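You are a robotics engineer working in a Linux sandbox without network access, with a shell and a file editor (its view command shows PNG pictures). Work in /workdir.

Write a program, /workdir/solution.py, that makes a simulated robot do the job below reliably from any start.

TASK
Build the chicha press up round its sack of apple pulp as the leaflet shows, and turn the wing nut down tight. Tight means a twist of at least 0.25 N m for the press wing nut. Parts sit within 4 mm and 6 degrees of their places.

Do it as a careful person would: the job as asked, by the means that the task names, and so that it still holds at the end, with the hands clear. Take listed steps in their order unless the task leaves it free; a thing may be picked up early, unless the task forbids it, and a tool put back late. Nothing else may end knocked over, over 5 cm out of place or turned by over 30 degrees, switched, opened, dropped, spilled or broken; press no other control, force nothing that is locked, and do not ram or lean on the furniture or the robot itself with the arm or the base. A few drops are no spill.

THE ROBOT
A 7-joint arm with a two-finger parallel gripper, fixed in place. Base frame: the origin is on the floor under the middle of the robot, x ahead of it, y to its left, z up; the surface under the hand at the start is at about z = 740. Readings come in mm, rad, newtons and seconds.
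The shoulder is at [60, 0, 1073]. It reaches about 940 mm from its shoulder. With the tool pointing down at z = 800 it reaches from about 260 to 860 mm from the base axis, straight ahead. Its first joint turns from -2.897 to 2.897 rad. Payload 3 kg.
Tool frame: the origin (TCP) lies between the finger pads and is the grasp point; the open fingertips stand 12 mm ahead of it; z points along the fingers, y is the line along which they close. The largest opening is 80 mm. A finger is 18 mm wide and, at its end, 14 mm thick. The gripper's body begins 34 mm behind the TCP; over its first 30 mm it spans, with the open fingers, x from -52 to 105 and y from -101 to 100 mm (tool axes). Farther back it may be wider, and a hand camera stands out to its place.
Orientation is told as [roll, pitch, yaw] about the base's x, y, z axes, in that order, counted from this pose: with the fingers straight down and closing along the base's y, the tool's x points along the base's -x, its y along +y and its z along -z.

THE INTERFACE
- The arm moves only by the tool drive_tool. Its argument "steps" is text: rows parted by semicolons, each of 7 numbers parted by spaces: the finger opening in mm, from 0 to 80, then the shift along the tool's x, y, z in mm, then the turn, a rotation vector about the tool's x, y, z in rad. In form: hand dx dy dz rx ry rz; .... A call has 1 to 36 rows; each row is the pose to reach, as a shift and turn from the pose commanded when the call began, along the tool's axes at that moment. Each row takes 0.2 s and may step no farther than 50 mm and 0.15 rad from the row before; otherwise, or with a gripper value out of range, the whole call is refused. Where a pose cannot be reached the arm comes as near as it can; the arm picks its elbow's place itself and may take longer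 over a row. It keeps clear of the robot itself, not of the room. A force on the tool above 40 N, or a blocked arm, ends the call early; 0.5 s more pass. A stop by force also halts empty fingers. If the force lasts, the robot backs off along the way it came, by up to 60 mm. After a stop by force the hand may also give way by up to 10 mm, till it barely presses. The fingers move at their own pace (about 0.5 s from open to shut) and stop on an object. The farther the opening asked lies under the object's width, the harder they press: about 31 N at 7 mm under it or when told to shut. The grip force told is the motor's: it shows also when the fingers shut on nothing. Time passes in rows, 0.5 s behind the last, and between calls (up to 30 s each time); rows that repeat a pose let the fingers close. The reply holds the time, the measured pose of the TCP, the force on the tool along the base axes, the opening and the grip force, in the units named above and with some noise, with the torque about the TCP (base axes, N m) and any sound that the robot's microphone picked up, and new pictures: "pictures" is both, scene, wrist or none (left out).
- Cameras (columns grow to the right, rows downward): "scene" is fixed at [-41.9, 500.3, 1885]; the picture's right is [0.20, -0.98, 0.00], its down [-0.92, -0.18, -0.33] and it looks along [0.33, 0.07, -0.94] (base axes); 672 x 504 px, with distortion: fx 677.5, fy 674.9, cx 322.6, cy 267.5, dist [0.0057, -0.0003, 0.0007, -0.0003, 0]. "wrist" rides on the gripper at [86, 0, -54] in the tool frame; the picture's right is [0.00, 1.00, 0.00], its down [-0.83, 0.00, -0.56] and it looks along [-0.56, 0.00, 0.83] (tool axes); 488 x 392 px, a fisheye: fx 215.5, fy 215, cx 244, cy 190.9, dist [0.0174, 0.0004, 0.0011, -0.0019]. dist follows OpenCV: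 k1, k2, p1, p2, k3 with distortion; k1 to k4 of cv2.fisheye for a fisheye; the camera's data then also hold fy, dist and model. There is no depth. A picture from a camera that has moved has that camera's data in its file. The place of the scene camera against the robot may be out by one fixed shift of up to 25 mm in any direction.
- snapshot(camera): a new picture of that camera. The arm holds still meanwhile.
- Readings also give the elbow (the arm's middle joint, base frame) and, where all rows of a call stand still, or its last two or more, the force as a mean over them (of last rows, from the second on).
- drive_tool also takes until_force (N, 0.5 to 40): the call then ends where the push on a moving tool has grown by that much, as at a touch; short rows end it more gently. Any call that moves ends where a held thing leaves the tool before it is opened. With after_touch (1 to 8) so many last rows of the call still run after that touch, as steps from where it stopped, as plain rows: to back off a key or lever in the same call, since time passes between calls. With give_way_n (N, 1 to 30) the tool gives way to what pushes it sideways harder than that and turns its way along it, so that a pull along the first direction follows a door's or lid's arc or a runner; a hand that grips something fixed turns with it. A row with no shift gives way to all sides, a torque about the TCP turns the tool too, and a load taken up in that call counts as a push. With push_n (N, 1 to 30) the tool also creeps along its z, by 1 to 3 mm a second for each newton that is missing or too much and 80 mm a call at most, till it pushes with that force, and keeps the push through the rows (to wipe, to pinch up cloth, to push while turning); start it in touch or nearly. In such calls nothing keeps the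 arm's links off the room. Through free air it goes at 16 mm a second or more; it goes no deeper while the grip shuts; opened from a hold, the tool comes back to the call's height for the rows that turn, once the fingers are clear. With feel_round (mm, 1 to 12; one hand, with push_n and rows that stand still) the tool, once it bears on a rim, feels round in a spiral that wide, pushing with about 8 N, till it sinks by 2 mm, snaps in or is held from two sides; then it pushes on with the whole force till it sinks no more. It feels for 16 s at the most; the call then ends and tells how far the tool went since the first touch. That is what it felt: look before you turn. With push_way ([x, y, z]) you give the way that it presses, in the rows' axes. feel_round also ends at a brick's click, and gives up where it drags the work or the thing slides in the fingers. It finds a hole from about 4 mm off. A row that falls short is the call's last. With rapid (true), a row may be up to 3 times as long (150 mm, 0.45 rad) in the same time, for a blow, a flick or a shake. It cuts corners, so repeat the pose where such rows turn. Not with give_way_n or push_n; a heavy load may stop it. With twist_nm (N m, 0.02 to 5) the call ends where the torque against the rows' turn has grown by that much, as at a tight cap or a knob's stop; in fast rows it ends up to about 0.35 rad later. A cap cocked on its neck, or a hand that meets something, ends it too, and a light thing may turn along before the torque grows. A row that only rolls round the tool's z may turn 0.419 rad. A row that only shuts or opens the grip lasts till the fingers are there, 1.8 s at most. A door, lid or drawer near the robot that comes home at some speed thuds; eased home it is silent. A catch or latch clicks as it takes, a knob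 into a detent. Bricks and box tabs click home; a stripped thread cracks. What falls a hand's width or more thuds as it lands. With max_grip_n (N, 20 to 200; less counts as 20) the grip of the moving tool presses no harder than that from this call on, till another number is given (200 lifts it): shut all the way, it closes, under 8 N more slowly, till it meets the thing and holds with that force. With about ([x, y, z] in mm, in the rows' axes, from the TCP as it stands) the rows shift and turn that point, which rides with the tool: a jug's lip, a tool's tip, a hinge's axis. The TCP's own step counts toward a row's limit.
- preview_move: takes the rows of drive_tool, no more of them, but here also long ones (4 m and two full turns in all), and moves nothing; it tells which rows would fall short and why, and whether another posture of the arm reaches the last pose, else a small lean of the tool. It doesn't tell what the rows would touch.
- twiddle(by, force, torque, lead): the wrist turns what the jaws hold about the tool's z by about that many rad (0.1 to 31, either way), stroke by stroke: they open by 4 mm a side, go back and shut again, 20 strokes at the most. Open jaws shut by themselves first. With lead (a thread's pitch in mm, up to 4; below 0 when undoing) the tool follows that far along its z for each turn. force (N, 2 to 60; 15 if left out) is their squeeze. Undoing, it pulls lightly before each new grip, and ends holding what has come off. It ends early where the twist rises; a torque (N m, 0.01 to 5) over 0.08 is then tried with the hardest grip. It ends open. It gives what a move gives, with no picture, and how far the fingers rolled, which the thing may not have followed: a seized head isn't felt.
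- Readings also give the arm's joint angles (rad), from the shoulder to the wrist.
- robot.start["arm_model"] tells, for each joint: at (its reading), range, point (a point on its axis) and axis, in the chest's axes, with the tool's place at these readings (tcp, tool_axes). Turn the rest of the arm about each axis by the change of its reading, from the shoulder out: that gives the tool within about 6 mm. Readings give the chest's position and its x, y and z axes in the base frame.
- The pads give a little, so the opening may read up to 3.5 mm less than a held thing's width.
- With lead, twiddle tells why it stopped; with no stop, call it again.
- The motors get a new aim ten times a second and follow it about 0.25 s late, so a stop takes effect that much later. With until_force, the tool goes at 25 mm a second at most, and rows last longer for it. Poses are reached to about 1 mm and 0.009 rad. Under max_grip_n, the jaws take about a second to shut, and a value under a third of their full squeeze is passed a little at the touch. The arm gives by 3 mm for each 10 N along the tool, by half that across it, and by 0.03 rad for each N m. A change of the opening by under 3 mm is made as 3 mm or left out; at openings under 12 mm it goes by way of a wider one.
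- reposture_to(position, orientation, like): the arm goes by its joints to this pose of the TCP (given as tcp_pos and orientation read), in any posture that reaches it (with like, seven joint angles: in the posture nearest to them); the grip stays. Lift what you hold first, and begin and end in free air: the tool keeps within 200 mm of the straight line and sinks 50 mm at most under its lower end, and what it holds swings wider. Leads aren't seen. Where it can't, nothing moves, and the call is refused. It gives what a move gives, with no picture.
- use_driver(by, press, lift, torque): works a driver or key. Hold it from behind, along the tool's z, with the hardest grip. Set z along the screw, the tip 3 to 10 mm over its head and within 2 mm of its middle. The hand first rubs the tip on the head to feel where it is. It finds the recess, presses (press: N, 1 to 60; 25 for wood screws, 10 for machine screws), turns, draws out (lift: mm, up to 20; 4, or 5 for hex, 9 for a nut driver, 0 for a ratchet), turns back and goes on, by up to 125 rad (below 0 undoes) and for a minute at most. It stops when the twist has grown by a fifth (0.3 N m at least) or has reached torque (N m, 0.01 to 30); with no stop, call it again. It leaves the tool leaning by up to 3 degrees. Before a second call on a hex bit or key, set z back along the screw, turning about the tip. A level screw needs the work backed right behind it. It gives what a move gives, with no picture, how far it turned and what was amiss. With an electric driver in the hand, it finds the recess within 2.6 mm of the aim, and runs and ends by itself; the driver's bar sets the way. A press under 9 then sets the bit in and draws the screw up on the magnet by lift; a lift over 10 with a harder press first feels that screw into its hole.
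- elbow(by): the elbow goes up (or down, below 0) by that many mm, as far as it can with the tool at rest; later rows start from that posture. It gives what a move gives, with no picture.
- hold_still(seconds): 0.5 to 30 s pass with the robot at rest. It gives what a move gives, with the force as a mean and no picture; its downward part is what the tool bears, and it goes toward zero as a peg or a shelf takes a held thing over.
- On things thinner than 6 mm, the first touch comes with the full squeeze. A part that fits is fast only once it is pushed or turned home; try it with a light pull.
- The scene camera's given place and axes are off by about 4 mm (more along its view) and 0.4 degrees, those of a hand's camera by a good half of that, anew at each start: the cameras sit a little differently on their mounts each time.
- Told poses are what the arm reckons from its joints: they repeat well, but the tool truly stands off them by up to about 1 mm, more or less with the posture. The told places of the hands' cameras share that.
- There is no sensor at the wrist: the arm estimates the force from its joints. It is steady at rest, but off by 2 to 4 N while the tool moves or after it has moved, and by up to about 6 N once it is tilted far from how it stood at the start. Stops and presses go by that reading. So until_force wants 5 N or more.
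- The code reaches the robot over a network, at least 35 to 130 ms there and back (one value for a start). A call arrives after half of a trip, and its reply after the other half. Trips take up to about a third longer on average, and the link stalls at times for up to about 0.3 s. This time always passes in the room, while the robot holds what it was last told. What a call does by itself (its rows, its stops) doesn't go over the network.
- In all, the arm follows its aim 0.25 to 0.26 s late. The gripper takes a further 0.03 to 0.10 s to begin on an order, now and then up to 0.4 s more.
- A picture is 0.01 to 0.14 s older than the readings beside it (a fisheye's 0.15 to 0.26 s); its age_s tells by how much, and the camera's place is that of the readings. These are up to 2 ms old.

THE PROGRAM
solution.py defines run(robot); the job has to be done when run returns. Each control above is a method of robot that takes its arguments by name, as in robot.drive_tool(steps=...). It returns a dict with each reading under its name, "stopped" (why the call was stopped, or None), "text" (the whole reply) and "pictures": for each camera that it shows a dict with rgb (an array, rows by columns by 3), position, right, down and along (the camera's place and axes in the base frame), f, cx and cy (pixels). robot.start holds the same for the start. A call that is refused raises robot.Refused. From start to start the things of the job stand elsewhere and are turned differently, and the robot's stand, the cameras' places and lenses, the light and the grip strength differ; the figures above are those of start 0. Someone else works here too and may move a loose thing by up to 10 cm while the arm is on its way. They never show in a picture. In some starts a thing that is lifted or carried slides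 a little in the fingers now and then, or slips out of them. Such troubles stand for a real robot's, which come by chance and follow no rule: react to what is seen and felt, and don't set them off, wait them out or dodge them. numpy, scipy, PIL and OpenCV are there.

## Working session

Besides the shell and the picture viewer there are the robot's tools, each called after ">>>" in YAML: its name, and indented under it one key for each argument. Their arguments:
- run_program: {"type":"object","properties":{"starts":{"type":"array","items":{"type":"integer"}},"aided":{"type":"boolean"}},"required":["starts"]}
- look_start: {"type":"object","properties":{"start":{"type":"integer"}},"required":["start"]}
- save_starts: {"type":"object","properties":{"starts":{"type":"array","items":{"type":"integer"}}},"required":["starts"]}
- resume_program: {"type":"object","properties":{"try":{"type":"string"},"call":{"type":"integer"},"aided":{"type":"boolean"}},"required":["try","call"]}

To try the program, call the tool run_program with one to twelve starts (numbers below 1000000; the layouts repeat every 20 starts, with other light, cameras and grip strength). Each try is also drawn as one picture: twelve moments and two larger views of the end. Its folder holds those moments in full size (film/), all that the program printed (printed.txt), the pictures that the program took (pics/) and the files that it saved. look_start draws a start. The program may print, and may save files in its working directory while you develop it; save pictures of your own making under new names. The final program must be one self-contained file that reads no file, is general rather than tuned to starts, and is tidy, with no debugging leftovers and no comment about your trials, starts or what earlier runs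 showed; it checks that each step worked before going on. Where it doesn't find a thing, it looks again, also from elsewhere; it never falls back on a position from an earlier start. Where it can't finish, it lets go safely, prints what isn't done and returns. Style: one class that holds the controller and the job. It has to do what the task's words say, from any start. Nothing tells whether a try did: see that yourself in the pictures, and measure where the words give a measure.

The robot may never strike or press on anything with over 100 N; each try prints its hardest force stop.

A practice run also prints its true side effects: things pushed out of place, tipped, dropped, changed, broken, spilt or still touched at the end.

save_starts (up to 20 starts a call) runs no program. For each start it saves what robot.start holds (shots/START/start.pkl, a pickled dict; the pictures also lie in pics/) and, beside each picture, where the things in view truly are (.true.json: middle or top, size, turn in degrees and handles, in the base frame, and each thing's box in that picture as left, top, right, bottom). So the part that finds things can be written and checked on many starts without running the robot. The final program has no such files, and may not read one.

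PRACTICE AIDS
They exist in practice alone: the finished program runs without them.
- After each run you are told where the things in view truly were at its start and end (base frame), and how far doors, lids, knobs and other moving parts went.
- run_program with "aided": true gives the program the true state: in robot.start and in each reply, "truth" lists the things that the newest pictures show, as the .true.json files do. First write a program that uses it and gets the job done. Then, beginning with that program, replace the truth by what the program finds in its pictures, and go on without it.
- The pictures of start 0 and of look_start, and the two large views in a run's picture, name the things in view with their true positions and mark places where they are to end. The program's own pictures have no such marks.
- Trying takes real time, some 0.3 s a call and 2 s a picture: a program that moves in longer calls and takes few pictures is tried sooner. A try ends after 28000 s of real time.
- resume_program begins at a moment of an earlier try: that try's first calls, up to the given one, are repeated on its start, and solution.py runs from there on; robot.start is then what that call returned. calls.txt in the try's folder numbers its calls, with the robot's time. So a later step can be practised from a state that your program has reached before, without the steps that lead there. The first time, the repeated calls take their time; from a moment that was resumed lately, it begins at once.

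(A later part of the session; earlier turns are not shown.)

```bash
cd /workdir && grep -n "" runs/025_start58/log.txt | sed -n '1,8p;95,220p' | cut -c1-260
```

```text
1:press [530.1 320.2 740. ] -179.8 mount [ 0.6  4.3 -2.6] call 33
2: inspect [346.4 -67.4 755.5] before: missing  | low [('plate', 0.56, array([346., -67., 755.]))]
3:   (posture) [ 0.7 -0.  -0.7 -0.  -0.2  0.   0.2] 41
4:   -> missing  | low [] call 42
5:scanned, missing  | low [] call 42 cpu 34
6:PICK stave [399.1 267.2 797.5]  cost 1.7 w32 open 45 tilt 22/22 drop 0 call 42 t 111.3 cpu 35
7:   track [1.2 0.4 0. ] [-0.  -0.  -0.1] rate 0.82  true [('stave', array([-1.3, -0.6, -0.5]), -74.0, 0)]
8:   track [ 0.2 -0.   0. ] [-0.  -0.  -0.4] rate 0.83  true [('stave', array([-1.4, -0.6, -0.5]), -74.0, 0)]
95:   put True call 201  true [('stave', array([-0.8,  0.3, -0.5]), 126.0, 0)]
96: survey press 202
97:   (posture) [ 0.7  0.  -0.7 -0.   0.2  0.  -0.1] 203
98:   examine [('stave', 8, False)] 212
99:   seat fit stave True [-0.7 -0.1  0.9] [-0.4  0.3 -0.1] edges 0.70  true [('stave', array([-0.8,  0.3, -0.5]), 126.0, 0)]
100:   seat fit stave True [0.1 0.3 0.8] [ 1.1 -0.6 -0.4] edges 0.63  true [('stave', array([-0.5, -0.6, -0.5]), 162.0, 0)]
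101:   seat fit stave True [-0.3 -0.4  0.7] [ 0.2 -0.2 -0.2] edges 0.70  true [('stave', array([-0.3, -0.6, -0.5]), -54.0, 0)]
102:   seat fit stave True [-0.7 -0.1  0.5] [-0.3  0.2 -0.4] edges 0.66  true [('stave', array([-0.5,  0. , -0.5]), -126.0, 0)]
103:   seat fit stave True [0.6 0.6 0.7] [ 1.3  0.  -0.2] edges 0.59  true [('stave', array([ 0.7, -0.5, -0.5]), 18.0, 0)]
104:   seat fit stave True [-0.2  0.2  0.6] [ 0.5 -0.3 -0.2] edges 0.67  true [('stave', array([-0.6, -0.3, -0.5]), 90.0, 0)]
105:   seat fit stave True [ 0.2 -0.2  0.6] [-0.1 -0.1 -0.5] edges 0.68  true [('stave', array([-0.6,  0. , -0.5]), -90.0, 0)]
106:   seat fit stave True [0.  0.  0.9] [0.5 0.4 0. ] edges 0.68  true [('stave', array([ 0.4, -0.3, -0.5]), 54.0, 0)]
107:   -> press: open 9 missing  | low [] call 212
108:   seated, calls 11  true [('stave', array([-0.8,  0.3, -0.5]), 126.0, 0)]
109:PICK stave [637.8 668.1 797.5]  cost 9.5 w11 open 24 tilt 45/45 drop 0 call 212 t 440.8 cpu 59
110:   track [0.2 0.  0. ] [-0.  -0.  -0.2] rate 0.86  true [('stave', array([-0. , -0.2, -0.5]), -98.0, 0)]
111:   track [-0.  -0.3  0. ] [0.  0.  0.1] rate 0.80  true [('stave', array([-0. ,  0.1, -0.5]), -98.0, 0)]
112:   hold [-1.3  0.  -1.8] [ 0.3 -1.  -0.2] rate 0.86 call 222  true [('stave', array([-0.5,  0.3, -2.6]), -99.0, 0)]
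113:   held at 10.3 joints [ 0.9  1.1 -0.1  1.   1.   0.6 -1.3]
114:   hold [-0.   0.   0.1] [0.2 0.1 0.1] rate 0.68 call 224  true [('stave', array([ 0.7, -0.3, -1.7]), -18.0, 1)]
115:   hold [ 0.4 -0.  -0.3] [-0.1 -0.1 -0.1] rate 0.74 call 226  true [('stave', array([ 0. , -0. , -2.1]), -18.0, 1)]
116:     call 229 drive_tool stopped in row 12: the force on the tool changed by as much as was ask [] F [-0.7, -0.1, 1.3]
117:   open 16 at [515.1 258.4 904.4] F [-0.7, -0.1, 1.3] call 229
118:   put True call 231  true [('stave', array([ 0.4, -0.7, -0.5]), -18.0, 0)]
119:   seat fit stave False [ 0.8 -0.2 -3. ] [0.3 0.2 0.2] edges 0.75 
120: survey press 232
121:   examine [('stave', 9, False)] 242
122:   seat fit stave True [-0.1  0.1  0.9] [-0.1  0.  -0.3] edges 0.70  true [('stave', array([-0.8,  0.3, -0.5]), 126.0, 0)]
123:   seat fit stave True [-0.8 -0.7  0.5] [-0.1  0.4  0.6] edges 0.65  true [('stave', array([-0.5, -0.6, -0.5]), 162.0, 0)]
124:   seat fit stave True [-0.7 -0.4  1. ] [ 0.3  0.1 -0.1] edges 0.67  true [('stave', array([-0.3, -0.6, -0.5]), -54.0, 0)]
125:   seat fit stave True [-0.5  0.4  1. ] [ 0.1 -0.2 -0.3] edges 0.62  true [('stave', array([-0.5,  0. , -0.5]), -126.0, 0)]
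126:   seat fit stave True [ 0.4 -0.7  0.8] [ 0.   0.5 -0.1] edges 0.59  true [('stave', array([ 0.7, -0.5, -0.5]), 18.0, 0)]
127:   seat fit stave True [-0.2  0.2  1. ] [ 0.4 -0.4 -0.2] edges 0.63  true [('stave', array([-0.6, -0.3, -0.5]), 90.0, 0)]
128:   seat fit stave True [ 0.6 -0.2  1. ] [-0.  -0.4  0.2] edges 0.65  true [('stave', array([ 0.4, -0.7, -0.5]), -18.0, 0)]
129:   seat fit stave True [ 0.4 -0.3  0.8] [-0.1  0.  -0.1] edges 0.69  true [('stave', array([-0.6,  0. , -0.5]), -90.0, 0)]
130:   seat fit stave True [ 0.1 -0.5  1.1] [ 0.1  0.3 -0.3] edges 0.64  true [('stave', array([ 0.4, -0.3, -0.5]), 54.0, 0)]
131:   -> press: open 8 missing  | low [] call 242
132:   seated, calls 11  true [('stave', array([ 0.4, -0.7, -0.5]), -18.0, 0)]
133:PICK stave [340.5 683.3 797.5]  cost 5.1 w32 open 45 tilt 8/8 drop 13 call 242 t 499.3 cpu 65
134:   track [ 0.  -0.3  0. ] [-0.   0.  -0.8] rate 0.74  true [('stave', array([ 0.5,  0. , -0.5]), -116.0, 0)]
135:   track [-0.5  0.4  0. ] [-0.   0.  -0.2] rate 0.74  true [('stave', array([ 1. , -0.4, -0.5]), -116.0, 0)]
136:   hold [ 0.5  0.  -1.7] [-0.5 -0.   0. ] rate 0.72 call 253  true [('stave', array([ 1.2, -0.3, -1.2]), -116.0, 1)]
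137:   held at 31.0 joints [ 1.   0.8  0.2  1.4  0.   1.  -1.5]
138:   hold [ 0.6 -0.1 -0.3] [-0.1 -0.3 -0.1] rate 0.69 call 255  true [('stave', array([ 0.9, -0.4, -1.5]), -162.0, 0)]
139:   hold [ 0.9 -0.2 -0.6] [-0.2 -0.2 -0.2] rate 0.74 call 257  true [('stave', array([ 0.6,  0. , -2.2]), -163.0, 1)]
140:   open 37 at [549.4 261.1 918.2] F [0.3, 1.5, 1.6] call 259
141:   put True call 261  true [('stave', array([ 1.2, -2.8,  0.5]), -162.0, 4)]
142:   seat fit stave False [ 1.2 -3.7  0.4] [ 2.6  0.8 -0.1] edges 0.74 
143: survey press 262
144:   examine [('hoop', 10, False)] 272
145:   seat fit stave True [-0.4  0.7  0.9] [ 0.2  0.  -0.6] edges 0.71  true [('stave', array([-0.8,  0.3, -0.5]), 126.0, 0)]
146:   seat fit stave True [ 0.3 -0.8  0.8] [ 0.1 -0.5 -0.4] edges 0.65  true [('stave', array([-0.5, -0.6, -0.5]), 162.0, 0)]
147:   seat fit stave True [-0.4 -0.6  0.6] [-0.2 -0.  -0. ] edges 0.70  true [('stave', array([-0.3, -0.6, -0.5]), -54.0, 0)]
148:   seat fit stave True [-0.7  0.1  1.1] [-0.2 -0.3 -0.6] edges 0.70  true [('stave', array([-0.5,  0. , -0.5]), -126.0, 0)]
149:   seat fit stave True [0.8 0.4 1. ] [ 1.2  0.1 -0.3] edges 0.60  true [('stave', array([ 0.7, -0.5, -0.5]), 18.0, 0)]
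150:   seat fit stave False [ 0.8 -0.5  1.1] [-2.6 -0.3  1. ] edges 0.27  true [('stave', array([ 1.2, -2.8,  0.5]), -162.0, 4)]
151:   seat fit stave True [-0.4 -0.7  0.7] [-0.5  0.1 -0.4] edges 0.71  true [('stave', array([-0.6, -0.3, -0.5]), 90.0, 0)]
152:   seat fit stave True [-0.5  0.7  0.9] [ 0.1  0.2 -0.3] edges 0.75  true [('stave', array([-0.6,  0.3, -0.5]), -18.0, 0)]
153:   seat fit stave True [-0.5  0.6  1.1] [ 0.8  0.9 -0.4] edges 0.69  true [('stave', array([-0.6,  0. , -0.5]), -90.0, 0)]
154:   seat fit stave True [ 0.  -0.   1.3] [0.5 0.6 0.1] edges 0.65  true [('stave', array([ 0.4, -0.3, -0.5]), 54.0, 0)]
155:   examine [('stave', 9, True)] 272
156:   -> press: open 7 missing  | low [] call 272
157:   seated, calls 11  true [('stave', array([ 1.2, -2.8,  0.5]), -162.0, 4)]
158:PICK hoop [579.3   5.5 749.5]  cost 5.9 w18 open 31 tilt 40/40 drop 1 call 272 t 559.4 cpu 74
159:   track [1.2 1.  0. ] [ 0.  -0.   1.7] rate 0.73  true [(' hoop', array([-1.4, -0.5, -0.5]), -95.0, 0)]
160:   track [0.  0.3 0. ] [ 0.  -0.   3.3] rate 0.70  true [(' hoop', array([-1.5, -0.8, -0.5]), -95.0, 0)]
161:   hold [-2.8  0.1 -1.7] [-2.  -0.6  1.2] rate 0.88 call 281  true [(' hoop', array([-1.5, -1. , -0.4]), -100.0, 0)]
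162:   held at 16.5 joints [ 0.2  0.7 -0.4  1.8  0.3  1.4 -0.1]
163:   hold [ 0.2  0.  -0.4] [0.1 0.5 0.2] rate 0.85 call 283  true [(' hoop', array([-1.3, -0.7, -0.5]), -78.0, 1)]
164:   open 23 at [532.9 251.4 912.4] F [-0.5, 0.6, -0.8] call 285
165:   put True call 287  true [(' hoop', array([-4.1, -1.1,  0.5]), -80.0, 0)]
166:   seat fit hoop False [-2.8 -1.2  1.8] [-0.3  0.2 -0. ] edges 0.76 
167: survey press 288
168:   examine [('plate', 11, False)] 298
169:   seat fit hoop False [-3.7 -1.3  2.1] [-0.2  0.6 -0.4] edges 0.77  true [(' hoop', array([-4.1, -1.1,  0.5]), -80.0, 0)]
170:   examine [('hoop', 10, False)] 298
171:   -> press: open 7 missing  | low [('hoop', 0.79, array([526., 319., 901.]))] call 298
172:  !! check_seats a hoop does not sit in its place | call 298
173:  !! check_seats a hoop does not sit in its place | call 298
174:RECOVER held False 80.1 at [527.2 318.1 995.3] call 298
175: survey press 299
176:   examine [('hoop', 10, False)] 309
177:   seat fit stave True [-0.1 -0.2  1.2] [-0.4  0.1 -0.3] edges 0.55  true [('stave', array([-0.8,  0.3, -0.5]), 126.0, 0)]
178:   seat fit stave False [-0.3 -1.5  4. ] [ 0.8 -0.6  0.1] edges 0.37  true [('stave', array([-0.5, -1.6,  0.5]), 162.0, 1)]
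179:   seat fit stave False [-1.8 -1.6  2.4] [ 0.7 -0.2 -0.8] edges 0.55  true [('stave', array([-1.3, -1.6,  0.5]), -54.0, 2)]
180:   seat fit stave True [-1.2  0.6  1.6] [-0.7 -0.8  0.8] edges 0.63  true [('stave', array([-0.5,  0. ,  0.5]), -126.0, 1)]
181:   seat fit stave False [ 0.3 -1.2  4.4] [-0.7  0.5 -0.7] edges 0.32  true [('stave', array([ 0.7, -0.5, -0.5]), 18.0, 0)]
182:   seat fit stave True [-1.8 -0.7  1.2] [-0.9 -1.9  0.6] edges 0.57  true [('stave', array([-1.6, -0.3,  0.5]), 90.0, 2)]
183:   seat fit stave True [0.1 0.7 0.8] [-0.6  0.1 -0.5] edges 0.64  true [('stave', array([0.4, 0.3, 0.5]), -18.0, 0)]
184:   seat fit stave True [-0.5 -0.4  0.9] [ 0.1  0.1 -0.1] edges 0.54  true [('stave', array([-0.6,  0. ,  0.5]), -90.0, 0)]
185:   seat fit stave True [-0.2 -0.4  0.9] [-0.3 -0.2 -0.3] edges 0.58  true [('stave', array([-0.6, -0.3,  0.5]), 54.0, 0)]
186:   seat fit stave True [ 0.1  1.5 -1.6] [ 1.4 -1.2  2. ] edges 0.62  true [('stave', array([-0.8,  0.2,  0.5]), -162.0, 1)]
187:   examine [('stave', 1, True)] 309
188:   examine [('stave', 2, False)] 309
189:   examine [('stave', 0, True)] 309
190:   -> press: open 8 missing stave:1 | low [('hoop', 0.78, array([526., 319., 901.]))] call 309
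191:   UNKNOWN stave (array([580., 356., 848.]), 'press frame', array([-50.1, -35.7, 108. ]), -54.0, 2)
192: inspect [527.2 318.1 770. ] before: missing stave:1 | low [('hoop', 0.78, array([526., 319., 901.]))]
193:   -> missing stave:1 | low [('hoop', 0.73, array([526., 319., 901.]))] call 317
194:   UNKNOWN stave (array([580., 356., 848.]), 'press frame', array([-50.1, -35.7, 108. ]), -54.0, 2)
195: inspect [418.8 510.9 777. ] before: missing stave:1 | low [('hoop', 0.73, array([526., 319., 901.]))]
196:   (posture) [-0.7  0.2  0.8 -0.  -0.6  0.1  0.4] 344
197:   -> missing stave:1 | low [('hoop', 0.73, array([526., 319., 901.]))] call 345
198:   UNKNOWN stave (array([580., 356., 848.]), 'press frame', array([-50.1, -35.7, 108. ]), -54.0, 2)
199: inspect [525.4 496.8 773.7] before: missing stave:1 | low [('hoop', 0.73, array([526., 319., 901.]))]
200:   (posture) [-0.6  0.1  0.7 -0.  -0.6  0.1  0.3] 346
201:   -> missing stave:1 | low [('hoop', 0.73, array([526., 319., 901.]))] call 353
202:   UNKNOWN stave (array([580., 356., 848.]), 'press frame', array([-50.1, -35.7, 108. ]), -54.0, 2)
203: inspect [649.4 550.5 770. ] before: missing stave:1 | low [('hoop', 0.73, array([526., 319., 901.]))]
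204:   (posture) [-0.4  0.1  0.6 -0.  -0.6  0.1  0.3] 360
205:   -> missing stave:1 | low [('hoop', 0.73, array([526., 319., 901.]))] call 361
206:   UNKNOWN stave (array([580., 356., 848.]), 'press frame', array([-50.1, -35.7, 108. ]), -54.0, 2)
207: inspect [340.1 319.6 770. ] before: missing stave:1 | low [('hoop', 0.73, array([526., 319., 901.]))]
208:   (posture) [-1.  -0.   1.  -0.   0.1  0.  -0.1] 362
209:   (posture) [-1.2 -0.   1.2  0.   0.1  0.  -0.1] 364
210:   (posture) [-1.5 -0.4  1.6 -0.   0.7  0.1 -0.5] 366
211:   (posture) [-1.5 -0.7  1.6 -0.1  1.   0.3 -0.7] 368
212:   -> missing stave:1 | low [('hoop', 0.73, array([526., 319., 901.]))] call 369
213:   UNKNOWN stave (array([580., 356., 848.]), 'press frame', array([-50.1, -35.7, 108. ]), -54.0, 2)
214: inspect [650.7  90.5 770. ] before: missing stave:1 | low [('hoop', 0.73, array([526., 319., 901.]))]
215:   (posture) [-2.2 -1.1  2.1 -0.   0.8  0.2 -0.5] 370
216:   (posture) [-2.4 -1.   2.4 -0.   0.5  0.1 -0.3] 372
217:   (posture) [-2.5 -0.9  2.4 -0.   0.5  0.1 -0.3] 374
218:   (posture) [-2.5 -0.8  2.5 -0.   0.4  0.1 -0.3] 376
219:   -> missing stave:1 | low [('hoop', 0.73, array([526., 319., 901.]))] call 377
220:   UNKNOWN stave (array([580., 356., 848.]), 'press frame', array([-50.1, -35.7, 108. ]), -54.0, 2)
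```

```bash
cd /workdir && grep -n "" runs/025_start55/log.txt | grep -v "seat fit stave True\|track \[\|posture\|hold \[" | cut -c1-230 | head -230
```

```text
1:press [480.2 320.6 740. ] -180.0 mount [ 0.3  1.8 -4.3] call 33
2: inspect [598.3 633.8 797.5] before: missing  | low [('stave', 0.6, array([598., 634., 798.])), ('stave', 0.58, array([286., 677., 798.])), ('stave', 0.56, array([506., 560., 798.])), ('plate', 0.56, array([292., -31., 755.]))]
4:   -> missing  | low [('stave', 0.58, array([286., 677., 798.])), ('stave', 0.56, array([506., 560., 798.])), ('plate', 0.56, array([292., -31., 755.]))] call 42
5: inspect [285.9 677.1 797.5] before: missing  | low [('stave', 0.58, array([286., 677., 798.])), ('stave', 0.56, array([506., 560., 798.])), ('plate', 0.56, array([292., -31., 755.]))]
7:   -> missing  | low [('stave', 0.56, array([506., 560., 798.])), ('plate', 0.56, array([292., -31., 755.]))] call 50
8: inspect [505.7 559.8 797.5] before: missing  | low [('stave', 0.56, array([506., 560., 798.])), ('plate', 0.56, array([292., -31., 755.]))]
10:   -> missing  | low [('plate', 0.56, array([292., -31., 755.]))] call 58
11: inspect [292.4 -30.9 755.5] before: missing  | low [('plate', 0.56, array([292., -31., 755.]))]
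15:   -> missing  | low [] call 66
16:scanned, missing  | low [] call 66 cpu 38
18:   rested [-0.1 -0.5  0.   2.6 -0.   1.   1.5] 2
19:PICK stave [375.4 401.6 797.5]  cost 1.7 w32 open 45 tilt 22/22 drop 0 call 68 t 169.0 cpu 41
23:   held at 31.4 joints [ 0.9  0.1 -0.1  2.5 -0.8  0.2 -1.8]
26:     call 87 drive_tool stopped in row 13: the force on the tool changed by as much as was ask [] F [-0.5, -0.3, 0.6]
27:   open 37 at [458.1 387.6 905.3] F [-0.5, -0.3, 0.6] call 87
28:   put True call 89  true [('stave', array([ 0.4, -1. , -0.5]), 18.0, 0)]
30:   seated, calls 1  true [('stave', array([ 0.4, -1. , -0.5]), 18.0, 0)]
31:PICK stave [647.3 257.7 797.5]  cost 5.6 w32 open 45 tilt 15/15 drop 13 call 90 t 212.9 cpu 44
35:   held at 31.1 joints [ 0.7  0.6 -0.3  1.7  0.4  1.1  0.6]
38:   open 37 at [499.7 382.  918.4] F [-1.6, 0.1, 1.4] call 107
39:   put True call 109  true [('stave', array([ 0.2, -1. , -0.5]), 162.0, 0)]
41:   seated, calls 1  true [('stave', array([ 0.2, -1. , -0.5]), 162.0, 0)]
42:PICK stave [281.4 329.3 797.5]  cost 5.1 w32 open 45 tilt 8/8 drop 13 call 110 t 249.5 cpu 48
46:   held at 31.1 joints [ 0.9 -0.2  0.1  2.8 -0.1  0.4  0.5]
47:     call 121 drive_tool stopped in row 5: the held thing left the tool; the commanded pose is  [] F [-2.3, -1.2, -2.0]
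48:  !! travel the arm did not get to its goal (stopped in row 5: the held thing left the tool; the commanded pose is now the measured one) | call 121
49:  !! put the arm did not get to its goal (stopped in row 5: the held thing left the tool; the commanded pose is now the measured one) | call 121
50:RECOVER held True 0.0 at [281.  328.1 906.4] call 121
51: inspect [281.  328.1 770. ] before: missing stave:1 | low []
52:   -> missing  | low [] call 130
53:PICK stave [506.1 559.3 797.5]  cost 5.1 w32 open 45 tilt 8/8 drop 13 call 130 t 287.9 cpu 55
57:   held at 31.1 joints [ 1.1  0.6 -0.2  1.6  0.3  0.8 -0.7]
60:   open 37 at [532.3 357.9 926.5] F [-1.1, 0.5, 2.6] call 147
61:   put True call 149  true [('stave', array([-0.6,  0.1, -0.5]), -54.0, 0)]
63:   seated, calls 1  true [('stave', array([-0.6,  0.1, -0.5]), -54.0, 0)]
64:PICK stave [618.6 527.  797.5]  cost 5.1 w32 open 45 tilt 8/8 drop 13 call 150 t 329.0 cpu 59
68:   held at 31.1 joints [ 0.8  0.9 -0.1  1.2  0.2  1.1 -1.4]
71:   open 37 at [543.3 320.4 919.1] F [-2.8, -1.4, 0.7] call 165
72:   put True call 167  true [('stave', array([ 0.3, -0.6, -0.5]), 91.0, 0)]
74:   seated, calls 1  true [('stave', array([ 0.3, -0.6, -0.5]), 91.0, 0)]
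75:PICK stave [598.6 632.8 797.5]  cost 8.3 w11 open 24 tilt 45/45 drop 0 call 168 t 361.6 cpu 61
79:   held at 10.4 joints [ 0.8  0.9  0.1  1.5  0.6  0.  -0.8]
82:     call 184 drive_tool stopped in row 14: the force on the tool changed by as much as was ask [] F [-3.2, -1.6, 3.8]
83:   open 16 at [528.7 278.8 905.2] F [-3.2, -1.6, 3.8] call 184
84:   put True call 186  true [('stave', array([ 0.4, -1.3, -0.5]), 54.0, 0)]
85:   seat fit stave False [-0.3 -0.3 -2.6] [-0.2  0.2  0.7] edges 0.67 
86: survey press 187
87:   examine [('stave', 5, False)] 198
93:   -> press: open 12 missing  | low [] call 198
94:   seated, calls 12  true [('stave', array([ 0.4, -1.3, -0.5]), 54.0, 0)]
95:PICK stave [281.6 608.4 797.5]  cost 5.1 w32 open 45 tilt 8/8 drop 13 call 198 t 419.0 cpu 66
100:   held at 31.1 joints [ 0.6  0.5  0.6  1.9 -0.4  0.7 -0.3]
103:   open 37 at [429.2 357.6 920.9] F [0.1, -0.2, 1.0] call 215
104:   put True call 217  true [('stave', array([ 0.2,  0.1, -0.5]), 54.0, 0)]
106:   seated, calls 1  true [('stave', array([ 0.2,  0.1, -0.5]), 54.0, 0)]
107:PICK stave [611.7 679.8 797.5]  cost 13.7 w11 open 24 tilt 45/45 drop 0 call 218 t 457.1 cpu 68
111:   held at 10.4 joints [0.6 1.1 0.3 1.  0.5 0.7 1.8]
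114:     call 234 drive_tool stopped in row 14: the force on the tool changed by as much as was ask [] F [-1.8, 0.5, -0.6]
115:   open 16 at [416.6 332.4 910.3] F [-1.8, 0.5, -0.6] call 234
116:   put True call 236  true [('stave', array([-0.7, -0.6, -0.5]), -90.0, 0)]
117: survey press 237
118:   examine [('stave', 7, False)] 248
126:   -> press: open 10 missing  | low [] call 248
127:   seated, calls 12  true [('stave', array([-0.7, -0.6, -0.5]), -90.0, 0)]
128:PICK stave [351.5 705.7 797.5]  cost 5.1 w32 open 45 tilt 8/8 drop 13 call 248 t 517.3 cpu 72
131:     call 257 drive_tool stopped in row 4: the held thing left the tool; the commanded pose is  [] F [-2.8, 0.9, 0.8]
132:  !! pick the stave did not get through (stopped in row 4: the held thing left the tool; the commanded pose is now the measured one) | call 257
133:RECOVER held True 0.0 at [352.4 703.7 904.9] call 257
134: inspect [352.4 703.7 770. ] before: missing stave:1 | low []
136:   -> missing  | low [] call 267
138:   rested [ 1.1  0.6  0.1  1.2 -0.   1.3 -3. ] 2
139:PICK stave [352.7 704.7 797.5]  cost 5.1 w32 open 45 tilt 8/8 drop 13 call 269 t 565.5 cpu 78
143:   held at 31.4 joints [ 1.4  0.8 -0.3  1.3  0.3  0.9 -0.6]
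147:   open 37 at [428.8 283.8 918.9] F [-2.5, -0.1, 1.1] call 285
148:   put True call 287  true [('stave', array([ 0.2, -0.3, -0.5]), 126.0, 0)]
150:   seated, calls 1  true [('stave', array([ 0.2, -0.3, -0.5]), 126.0, 0)]
151:PICK stave [286.2 677.3 797.5]  cost 5.1 w32 open 45 tilt 8/8 drop 13 call 288 t 600.2 cpu 82
155:   held at 31.1 joints [ 1.4  0.8 -0.2  1.4  0.3  1.1 -2.3]
159:   open 37 at [459.7 259.9 923.3] F [-3.1, 0.7, 2.4] call 304
160:   put True call 306  true [('stave', array([-0.6, -1.2, -0.5]), -18.0, 0)]
162:   seated, calls 1  true [('stave', array([-0.6, -1.2, -0.5]), -18.0, 0)]
163:PICK stave [339.2 268.6 756. ]  cost 8.3 w11 open 24 tilt 45/45 drop 0 call 307 t 636.9 cpu 84
167:   held at 10.4 joints [ 1.5  0.3 -0.4  2.5 -0.8  0.9 -0.5]
170:     call 324 drive_tool stopped in row 14: the force on the tool changed by as much as was ask [] F [-2.2, -0.3, 4.2]
171:   open 16 at [505.8 262.3 909.3] F [-2.2, -0.3, 4.2] call 324
172:   put True call 326  true [('stave', array([ 0.2, -0.2, -0.5]), -162.0, 180)]
174:   seated, calls 1  true [('stave', array([ 0.2, -0.2, -0.5]), -162.0, 180)]
175:   rested [ 0.5 -0.1  0.   2.3  0.   1.  -2.9] 2
176:PICK hoop [605.6 -82.9 749.5]  cost 5.8 w18 open 31 tilt 40/40 drop 1 call 329 t 677.8 cpu 88
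180:   held at 18.1 joints [ 0.2  0.8 -0.3  1.6 -0.4  1.2 -0.8]
182:   open 23 at [482.7 251.9 912.2] F [-1.7, 0.5, 0.1] call 343
183:   put True call 345  true [(' hoop', array([-1.2, -0.6, -0.5]), -15.0, 0)]
184:   seat fit hoop True [-0.1 -0.4  1.6] [-0.3  0.  -0. ] edges 0.75 
185:   seated, calls 1  true [(' hoop', array([-1.2, -0.6, -0.5]), -15.0, 0)]
186:   hoop off [-1.4 -0.2  0. ] call 356  true [(' hoop', array([ 0.2, -0.3, -0.5]), -15.0, 0)]
187:PICK plate [364.8 162.9 755.5]  cost 4.4 w18 open 31 tilt 4/4 drop 0 call 356 t 732.1 cpu 92
190:     call 361 drive_tool stopped in row 7: the force on the tool passed its limit at 40 N (the  [] F [-3.1, 0.5, 1.1]
192:   held at 17.4 joints [ 0.7  0.  -0.2  2.9  0.   0.1 -3.1]
193:     call 365 drive_tool stopped in row 8: the held thing left the tool; the commanded pose is  ['heard: thud, thud'] F [-2.5, -1.6, -1.3]
194:  !! travel the arm did not get to its goal (stopped in row 8: the held thing left the tool; the commanded pose is now the measured one) | call 365
195:  !! put the arm did not get to its goal (stopped in row 8: the held thing left the tool; the commanded pose is now the measured one) | call 365
196:RECOVER held True 0.0 at [ 411.7  243.8 1014.5] call 365
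197: survey press 366
198:   examine [('plate', 11, False)] 376
199:   seat fit hoop True [-1.3 -0.2  1.1] [ 0.   0.  -0.4] edges 0.79  true [(' hoop', array([-1.2, -0.6, -0.5]), -15.0, 0)]
200:   -> press: open 6 missing plate:1 | low [] call 376
201:   UNKNOWN plate (array([299.,  39., 755.]), 'press frame', array([181.3, 281.6,  15. ]), -32.0, 0)
202: inspect [411.7 243.8 770. ] before: missing plate:1 | low []
204:   -> missing plate:1 | low [] call 384
205:   UNKNOWN plate (array([299.,  39., 755.]), 'press frame', array([181.3, 281.6,  15. ]), -32.0, 0)
210: inspect [298.6  38.5 755.5] before: missing  | low [('plate', 0.51, array([299.,  39., 755.]))]
211:   -> missing  | low [] call 420
212:scanned, missing  | low [] call 420 cpu 119
213:PICK plate [290.7 -31.4 755.5]  cost 11.2 w18 open 31 tilt 20/20 drop 0 call 420 t 887.5 cpu 120
216:     call 425 drive_tool stopped in row 7: the force on the tool changed by as much as was aske [] F [-1.1, 1.1, 1.6]
217:   way out [-15.   0.   0.]
219:   held at 17.4 joints [ 0.3 -0.2 -0.5  3.  -0.3  0.6 -0. ]
222:     call 434 drive_tool stopped in row 24: the force on the tool changed by as much as was ask [] F [-3.8, -0.7, 2.2]
223:   open 23 at [444.9 320.1 902.3] F [-3.8, -0.7, 2.2] call 434
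224:   put True call 436  true [('plate', array([-0.2, -0.5, -0.5]), 90.0, 0)]
225:   seat fit plate True [-0.7  0.1 -0.2] [-0.1 -0.  -0.1] edges 0.71 
226:   seated, calls 1  true [('plate', array([-0.2, -0.5, -0.5]), 90.0, 0)]
227:PICK plate [298.6  38.3 755.5] park cost 2.8 w14 open 27 tilt 20/20 drop 0 call 437 t 925.1 cpu 125
231:   held at 13.3 joints [ 0.2 -0.  -0.2  2.9  0.3  0.6  0.3]
233:     call 451 drive_tool stopped in row 9: the force on the tool changed by as much as was aske [] F [-4.6, 0.0, 3.6]
234:   open 19 at [525.4  -4.  768.1] F [-4.6, 0.0, 3.6] call 451
235:   put True call 453  true [('plate', array([ 1.8,  0.4, -0.5]), -125.0, 0)]
236:PICK plate [540.2  20.6 755.5]  cost 4.4 w18 open 31 tilt 4/4 drop 0 call 453 t 958.3 cpu 127
239:     call 459 drive_tool stopped in row 1: the force on the tool passed its limit at 40 N (the  [] F [-0.8, -0.4, 4.7]
241:   held at 17.4 joints [ 0.2  0.3 -0.2  2.4  0.2  0.5  0.5]
244:     call 466 drive_tool stopped in row 24: the force on the tool changed by as much as was ask [] F [-1.6, 0.6, 1.5]
245:   open 23 at [510.7 320.7 903.5] F [-1.6, 0.6, 1.5] call 466
246:   put True call 468  true [('plate', array([-0.2,  0.3, -0.5]), -90.0, 0)]
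247:   seat fit plate True [ 0.9  0.  -0.5] [-0.4  0.6 -0. ] edges 0.71 
248:   seated, calls 1  true [('plate', array([-0.2,  0.3, -0.5]), -90.0, 0)]
249:PICK block [592.3 246.2 762.5]  cost 0.5 w22 open 35 tilt 15/15 drop 0 call 469 t 987.1 cpu 130
253:   held at 21.5 joints [ 0.2  0.4  0.1  2.2  0.4  0.5 -1.6]
256:     call 485 drive_tool stopped in row 8: the force on the tool changed by as much as was aske [] F [-2.3, -1.6, 2.5]
257:   open 27 at [450.  342.1 930.3] F [-2.3, -1.6, 2.5] call 485
258:   put True call 487  true [('block', array([-0.2,  0.4, -0.5]), 90.0, 0)]
259:   seat fit block True [-0.4  0.7  0.4] [0.2 1.1 0.6] edges 0.61 
260:   seated, calls 1  true [('block', array([-0.2,  0.4, -0.5]), 90.0, 0)]
261:PICK block [520.7 144.9 762.5]  cost 0.5 w22 open 35 tilt 0/0 drop 0 call 488 t 1018.0 cpu 132
265:   held at 21.5 joints [ 0.3  0.3 -0.1  2.4  0.   0.5  0.6]
268:     call 503 drive_tool stopped in row 8: the force on the tool changed by as much as was aske [] F [-2.8, 1.0, 2.6]
269:   open 27 at [516.8 299.5 936.3] F [-2.8, 1.0, 2.6] call 503
270:   put True call 505  true [(' hoop', array([ -1.2,  20.4, -13.5]), -15.0, 0), ('block', array([-0.2,  0.4, -0.5]), -90.0, 0)]
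271:   seat fit block True [-0.   0.2  0.5] [ 0.   0.  -0.3] edges 0.83 
272:   seated, calls 1  true [(' hoop', array([ -1.2,  20.4, -13.5]), -15.0, 0), ('block', array([-0.2,  0.4, -0.5]), -90.0, 0)]
273:PICK washer [728.  223.2 746. ]  cost 0.4 w56 open 69 tilt 0/0 drop 0 call 506 t 1041.3 cpu 134
277:   held at 54.8 joints [ 0.   0.9  0.3  1.5 -0.4  0.8 -3. ]
279:     call 521 drive_tool stopped in row 20: the force on the tool changed by as much as was ask [] F [-3.9, -0.1, -2.0]
280:   open 61 at [480.5 320.2 950.1] F [-3.9, -0.1, -2.0] call 521
281:   put True call 523  true [('asher', array([-0.2, -0.6,  0. ]), 119.0, 0)]
282:   seat fit washer True [ 0.2 -0.4  1.4] [0.6 0.  0. ] edges 0.80 
283:   seated, calls 1  true [('asher', array([-0.2, -0.6,  0. ]), 119.0, 0)]
284:PICK nut [398.  -25.8 754. ]  cost 0.0 w36 open 49 tilt 0/0 drop 0 call 524 t 1075.0 cpu 135
288:   held at 35.9 joints [ 0.1  0.1 -0.2  2.9  0.1  0.2 -1.1]
290:     call 537 drive_tool stopped in row 10: the force on the tool changed by as much as was ask [] F [-3.6, -1.4, -1.2]
291:  nut spin 2.18 False call 538 t 1101.8 z 232.9 yaw -0.345 q7 1.00 F [-5.1, -1.6, 4.4] T [-0.13, -0.37, 0.05] w 35.9
292:   open 41 at [481.6 319.3 972.9] F [-5.1, -1.6, 4.4] call 538
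293:   put True call 540  true []
294: survey press 541
295:   examine [] 551
296:   seat fit block True [-0.1  0.6  0.5] [ 0.8 -0.1 -0.1] edges 0.74  true [(' hoop', array([ -1.2,  20.4, -13.5]), -15.0, 0), ('block', array([-0.2,  0.4, -0.5]), -90.0, 0)]
297:   seat fit block True [-0.6  0.8  0.3] [-0.6 -0.   0.6] edges 0.66  true [('block', array([-0.2,  0.4, -0.5]), 90.0, 0)]
298:   seat fit nut True [-0.4  0.8  0.2] [ 0.2 -0.4  0. ] edges 0.62  true []
299:   seat fit hoop True [-1.2 -0.2  1. ] [ 0.2 -0.1 -0.3] edges 0.82  true [(' hoop', array([-1.2, -0.6, -0.5]), -15.0, 0), ('block', array([-0.2, 21.4, 12.5]), 90.0, 0), ('block', array([ -0.2, -20.6,  12.5]), -90.0, 0)]
300:   seat fit washer True [ 0.2 -0.3  1.5] [ 0.5  0.3 -0. ] edges 0.78  true [('asher', array([-0.2, -0.6,  0. ]), 119.0, 0)]
301:   seat fit plate True [0.9 0.1 0.6] [ 0.3  0.9 -0.5] edges 0.44  true [('plate', array([ 0.8, -0.5, -1.5]), 90.0, 0)]
302:   seat fit plate True [ 0.1  0.3 -0.3] [ 0.5 -1.  -0.1] edges 0.57  true [('plate', array([-0.2,  0.3, -1.5]), -90.0, 0)]
303:   -> press: open 0 missing  | low [] call 551
304:   seated, calls 11  true []
305:  wings off 0.05 z 218.5 -> 219.0 yaw -0.374
306:  nut spin 3.13 False call 556 t 1137.0 z 235.3 yaw -0.361 q7 1.02 F [-7.1, -9.6, 3.8] T [0.0, -0.36, -0.06] w 35.9
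307:   open 50 at [480.  320.  975.3] F [-7.1, -9.6, 3.8] call 556
308:  wings off 0.07 z 217.4 -> 218.5 yaw 2.850
309:  nut spin 3.22 False call 564 t 1156.8 z 235.8 yaw -0.370 q7 1.03 F [-5.8, -5.7, 5.7] T [-0.15, -0.38, -0.01] w 35.9
310:   open 50 at [479.9 320.  975.8] F [-5.8, -5.7, 5.7] call 564
311:  wings off 0.05 z 217.5 -> 216.7 yaw -0.419
312:  nut spin 3.09 False call 572 t 1176.2 z 233.2 yaw -0.363 q7 1.01 F [-6.4, -5.0, 6.4] T [-0.07, -0.36, -0.04] w 35.9
313:   open 50 at [480.1 320.  973.2] F [-6.4, -5.0, 6.4] call 572
314:  wings off 0.00 z 215.9 -> 215.6 yaw 2.775
315:  nut spin 3.15 False call 580 t 1196.1 z 232.1 yaw -0.377 q7 1.02 F [-7.3, -8.7, 5.1] T [-0.05, -0.44, -0.05] w 35.9
316:   open 50 at [479.9 319.9 972.1] F [-7.3, -8.7, 5.1] call 580
317:  wings off 0.00 z 214.6 -> 214.5 yaw -0.379
318:  nut spin 3.13 False call 588 t 1216.0 z 231.7 yaw -0.366 q7 1.01 F [-3.1, -6.2, 4.7] T [-0.35, -0.32, 0.05] w 35.9
319:   open 50 at [480.1 319.7 971.7] F [-3.1, -6.2, 4.7] call 588
320:  wings off 0.00 z 213.6 -> 213.4 yaw 2.778
321:  nut spin 3.15 False call 596 t 1235.9 z 231.0 yaw -0.370 q7 1.02 F [-6.4, -8.1, 3.7] T [-0.31, -0.33, -0.16] w 35.9
322:   open 50 at [480.1 320.  971. ] F [-6.4, -8.1, 3.7] call 596
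323:  wings off 0.00 z 212.5 -> 212.5 yaw -0.366
324:  nut spin 3.15 False call 605 t 1257.0 z 229.1 yaw -0.379 q7 1.03 F [-3.3, -3.6, 5.3] T [-0.18, -0.01, -0.01] w 35.9
325:   open 50 at [479.9 320.1 969.1] F [-3.3, -3.6, 5.3] call 605
326:  wings off 0.03 z 211.3 -> 210.9 yaw 2.802
327:  nut spin 3.18 False call 614 t 1278.2 z 227.5 yaw -0.375 q7 1.02 F [-6.7, -7.3, 6.6] T [-0.12, -0.36, 0.01] w 35.9
328:   open 50 at [480.3 319.6 967.5] F [-6.7, -7.3, 6.6] call 614
329:  wings off 0.01 z 210.0 -> 210.5 yaw -0.384
330:  nut spin 3.13 False call 623 t 1300.0 z 227.8 yaw -0.381 q7 1.02 F [-4.0, -2.9, 7.5] T [-0.64, 0.1, 0.04] w 35.9
331:   open 50 at [480.5 319.7 967.8] F [-4.0, -2.9, 7.5] call 623
332:  wings off 0.00 z 209.4 -> 209.6 yaw 2.759
333:  nut spin 3.13 False call 631 t 1320.1 z 226.1 yaw -0.372 q7 1.00 F [-6.2, -7.1, 2.8] T [0.17, -0.5, 0.06] w 35.9
334:   open 50 at [480.  319.7 966.1] F [-6.2, -7.1, 2.8] call 631
335:  wings off 0.00 z 208.5 -> 208.8 yaw -0.365
336:  nut spin 3.16 False call 639 t 1340.6 z 225.8 yaw -0.377 q7 1.02 F [-4.9, -8.0, 4.5] T [-0.24, -0.36, 0.05] w 35.9
337:   open 50 at [479.9 319.9 965.8] F [-4.9, -8.0, 4.5] call 639
338:  wings off 0.01 z 207.9 -> 207.2 yaw 2.762
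339:     call 647 drive_tool stopped in row 14: the torque grew by the amount asked; the commanded  [] F [-0.4, 0.4, 1.6]
340:  nut spin 3.14 True call 647 t 1357.8 z 224.8 yaw 1.388 q7 -0.74 F [-0.4, 0.4, 1.6] T [0.0, 0.13, -0.3] w 35.9
341:   open 50 at [480.2 320.4 964.8] F [-0.4, 0.4, 1.6] call 647
342:  wings off 0.03 z 206.7 -> 206.8 yaw 1.418
343:  nut spin 0.04 False call 654 t 1369.4 z 225.1 yaw -2.718 q7 -2.92 F [-2.0, 0.3, 0.6] T [0.06, -0.22, -0.09] w 69.9
344:  nut spin 0.04 False call 655 t 1370.3 z 225.1 yaw -2.759 q7 -2.88 F [-2.7, 0.4, 1.8] T [-0.05, -0.4, 0.05] w 69.9
345:  nut spin 0.04 False call 656 t 1371.3 z 225.1 yaw -2.798 q7 -2.84 F [-1.7, -0.3, 0.6] T [-0.08, -0.4, -0.06] w 69.9
346:  nut spin 0.04 False call 657 t 1372.2 z 225.2 yaw -2.839 q7 -2.80 F [-1.6, 0.9, 1.2] T [-0.21, -0.3, 0.03] w 69.9
347:  nut spin 0.04 False call 658 t 1373.2 z 225.2 yaw -2.881 q7 -2.76 F [-0.8, 0.1, 1.3] T [-0.06, -0.17, -0.02] w 69.9
348:  nut spin 0.04 False call 659 t 1374.3 z 225.2 yaw -2.900 q7 -2.73 F [-1.1, 0.7, 4.3] T [-0.21, -0.2, 0.4] w 69.9
349:  nut spin 0.04 False call 660 t 1375.2 z 225.2 yaw -2.939 q7 -2.70 F [-1.2, -0.1, 3.2] T [0.02, -0.17, 0.49] w 69.9
350:  nut spin 0.04 False call 661 t 1376.2 z 225.2 yaw -2.977 q7 -2.66 F [-1.2, 0.0, 2.1] T [-0.08, -0.32, 0.6] w 69.9
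351:  nut spin 0.04 False call 662 t 1377.1 z 225.2 yaw -3.012 q7 -2.62 F [-0.2, -0.7, 2.5] T [-0.02, -0.17, 0.79] w 69.9
352:  nut spin 0.04 False call 663 t 1378.1 z 225.2 yaw -3.049 q7 -2.59 F [0.1, -1.2, 2.3] T [-0.13, -0.17, 0.89] w 69.9
353:  nut spin -0.15 False call 664 t 1379.4 z 225.2 yaw -2.929 q7 -2.71 F [-0.9, 0.3, 1.6] T [-0.1, -0.24, -0.04] w 69.9
354:   open 70 at [480.2 320.5 965.2] F [-0.9, 0.3, 1.6] call 664
355:TIGHT 666 1381.5
356:   seat fit block True [-0.3  0.6  0.9] [0.4 0.1 0.1] edges 0.67  true [(' hoop', array([ -1.2,  20.4, -13.5]), -15.0, 0), ('block', array([-0.2,  0.4, -0.5]), -90.0, 0)]
357:   seat fit block True [-0.7  0.4  0.8] [-0.5 -0.5  0.5] edges 0.59  true [('block', array([-0.2,  0.4, -0.5]), 91.0, 0)]
358:   seat fit nut False [-0.3 -0.5  0.8] [-0.2  0.2 -0.6] edges 0.40  true [('asher', array([ -0.2,  -0.6, -20.8]), 120.0, 0)]
359:   seat fit hoop True [-1.4 -0.2  1.2] [-0.  -0.  -0.3] edges 0.79  true [(' hoop', array([-1.2, -0.6, -0.5]), -15.0, 0), ('block', array([-0.2, 21.4, 12.5]), 91.0, 0), ('block', array([ -0.2, -20.6,  12.5]), -90.0, 0)]
360:   seat fit washer True [-0.1 -0.7  1.8] [ 0.3 -0.6  0. ] edges 0.72  true [('asher', array([-0.2, -0.6,  0. ]), 120.0, 0)]
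361:   seat fit plate True [ 0.6 -0.3 -0.6] [0.2 1.4 0.2] edges 0.50  true [('plate', array([-0.2, -0.5, -1.5]), 90.0, 0)]
```

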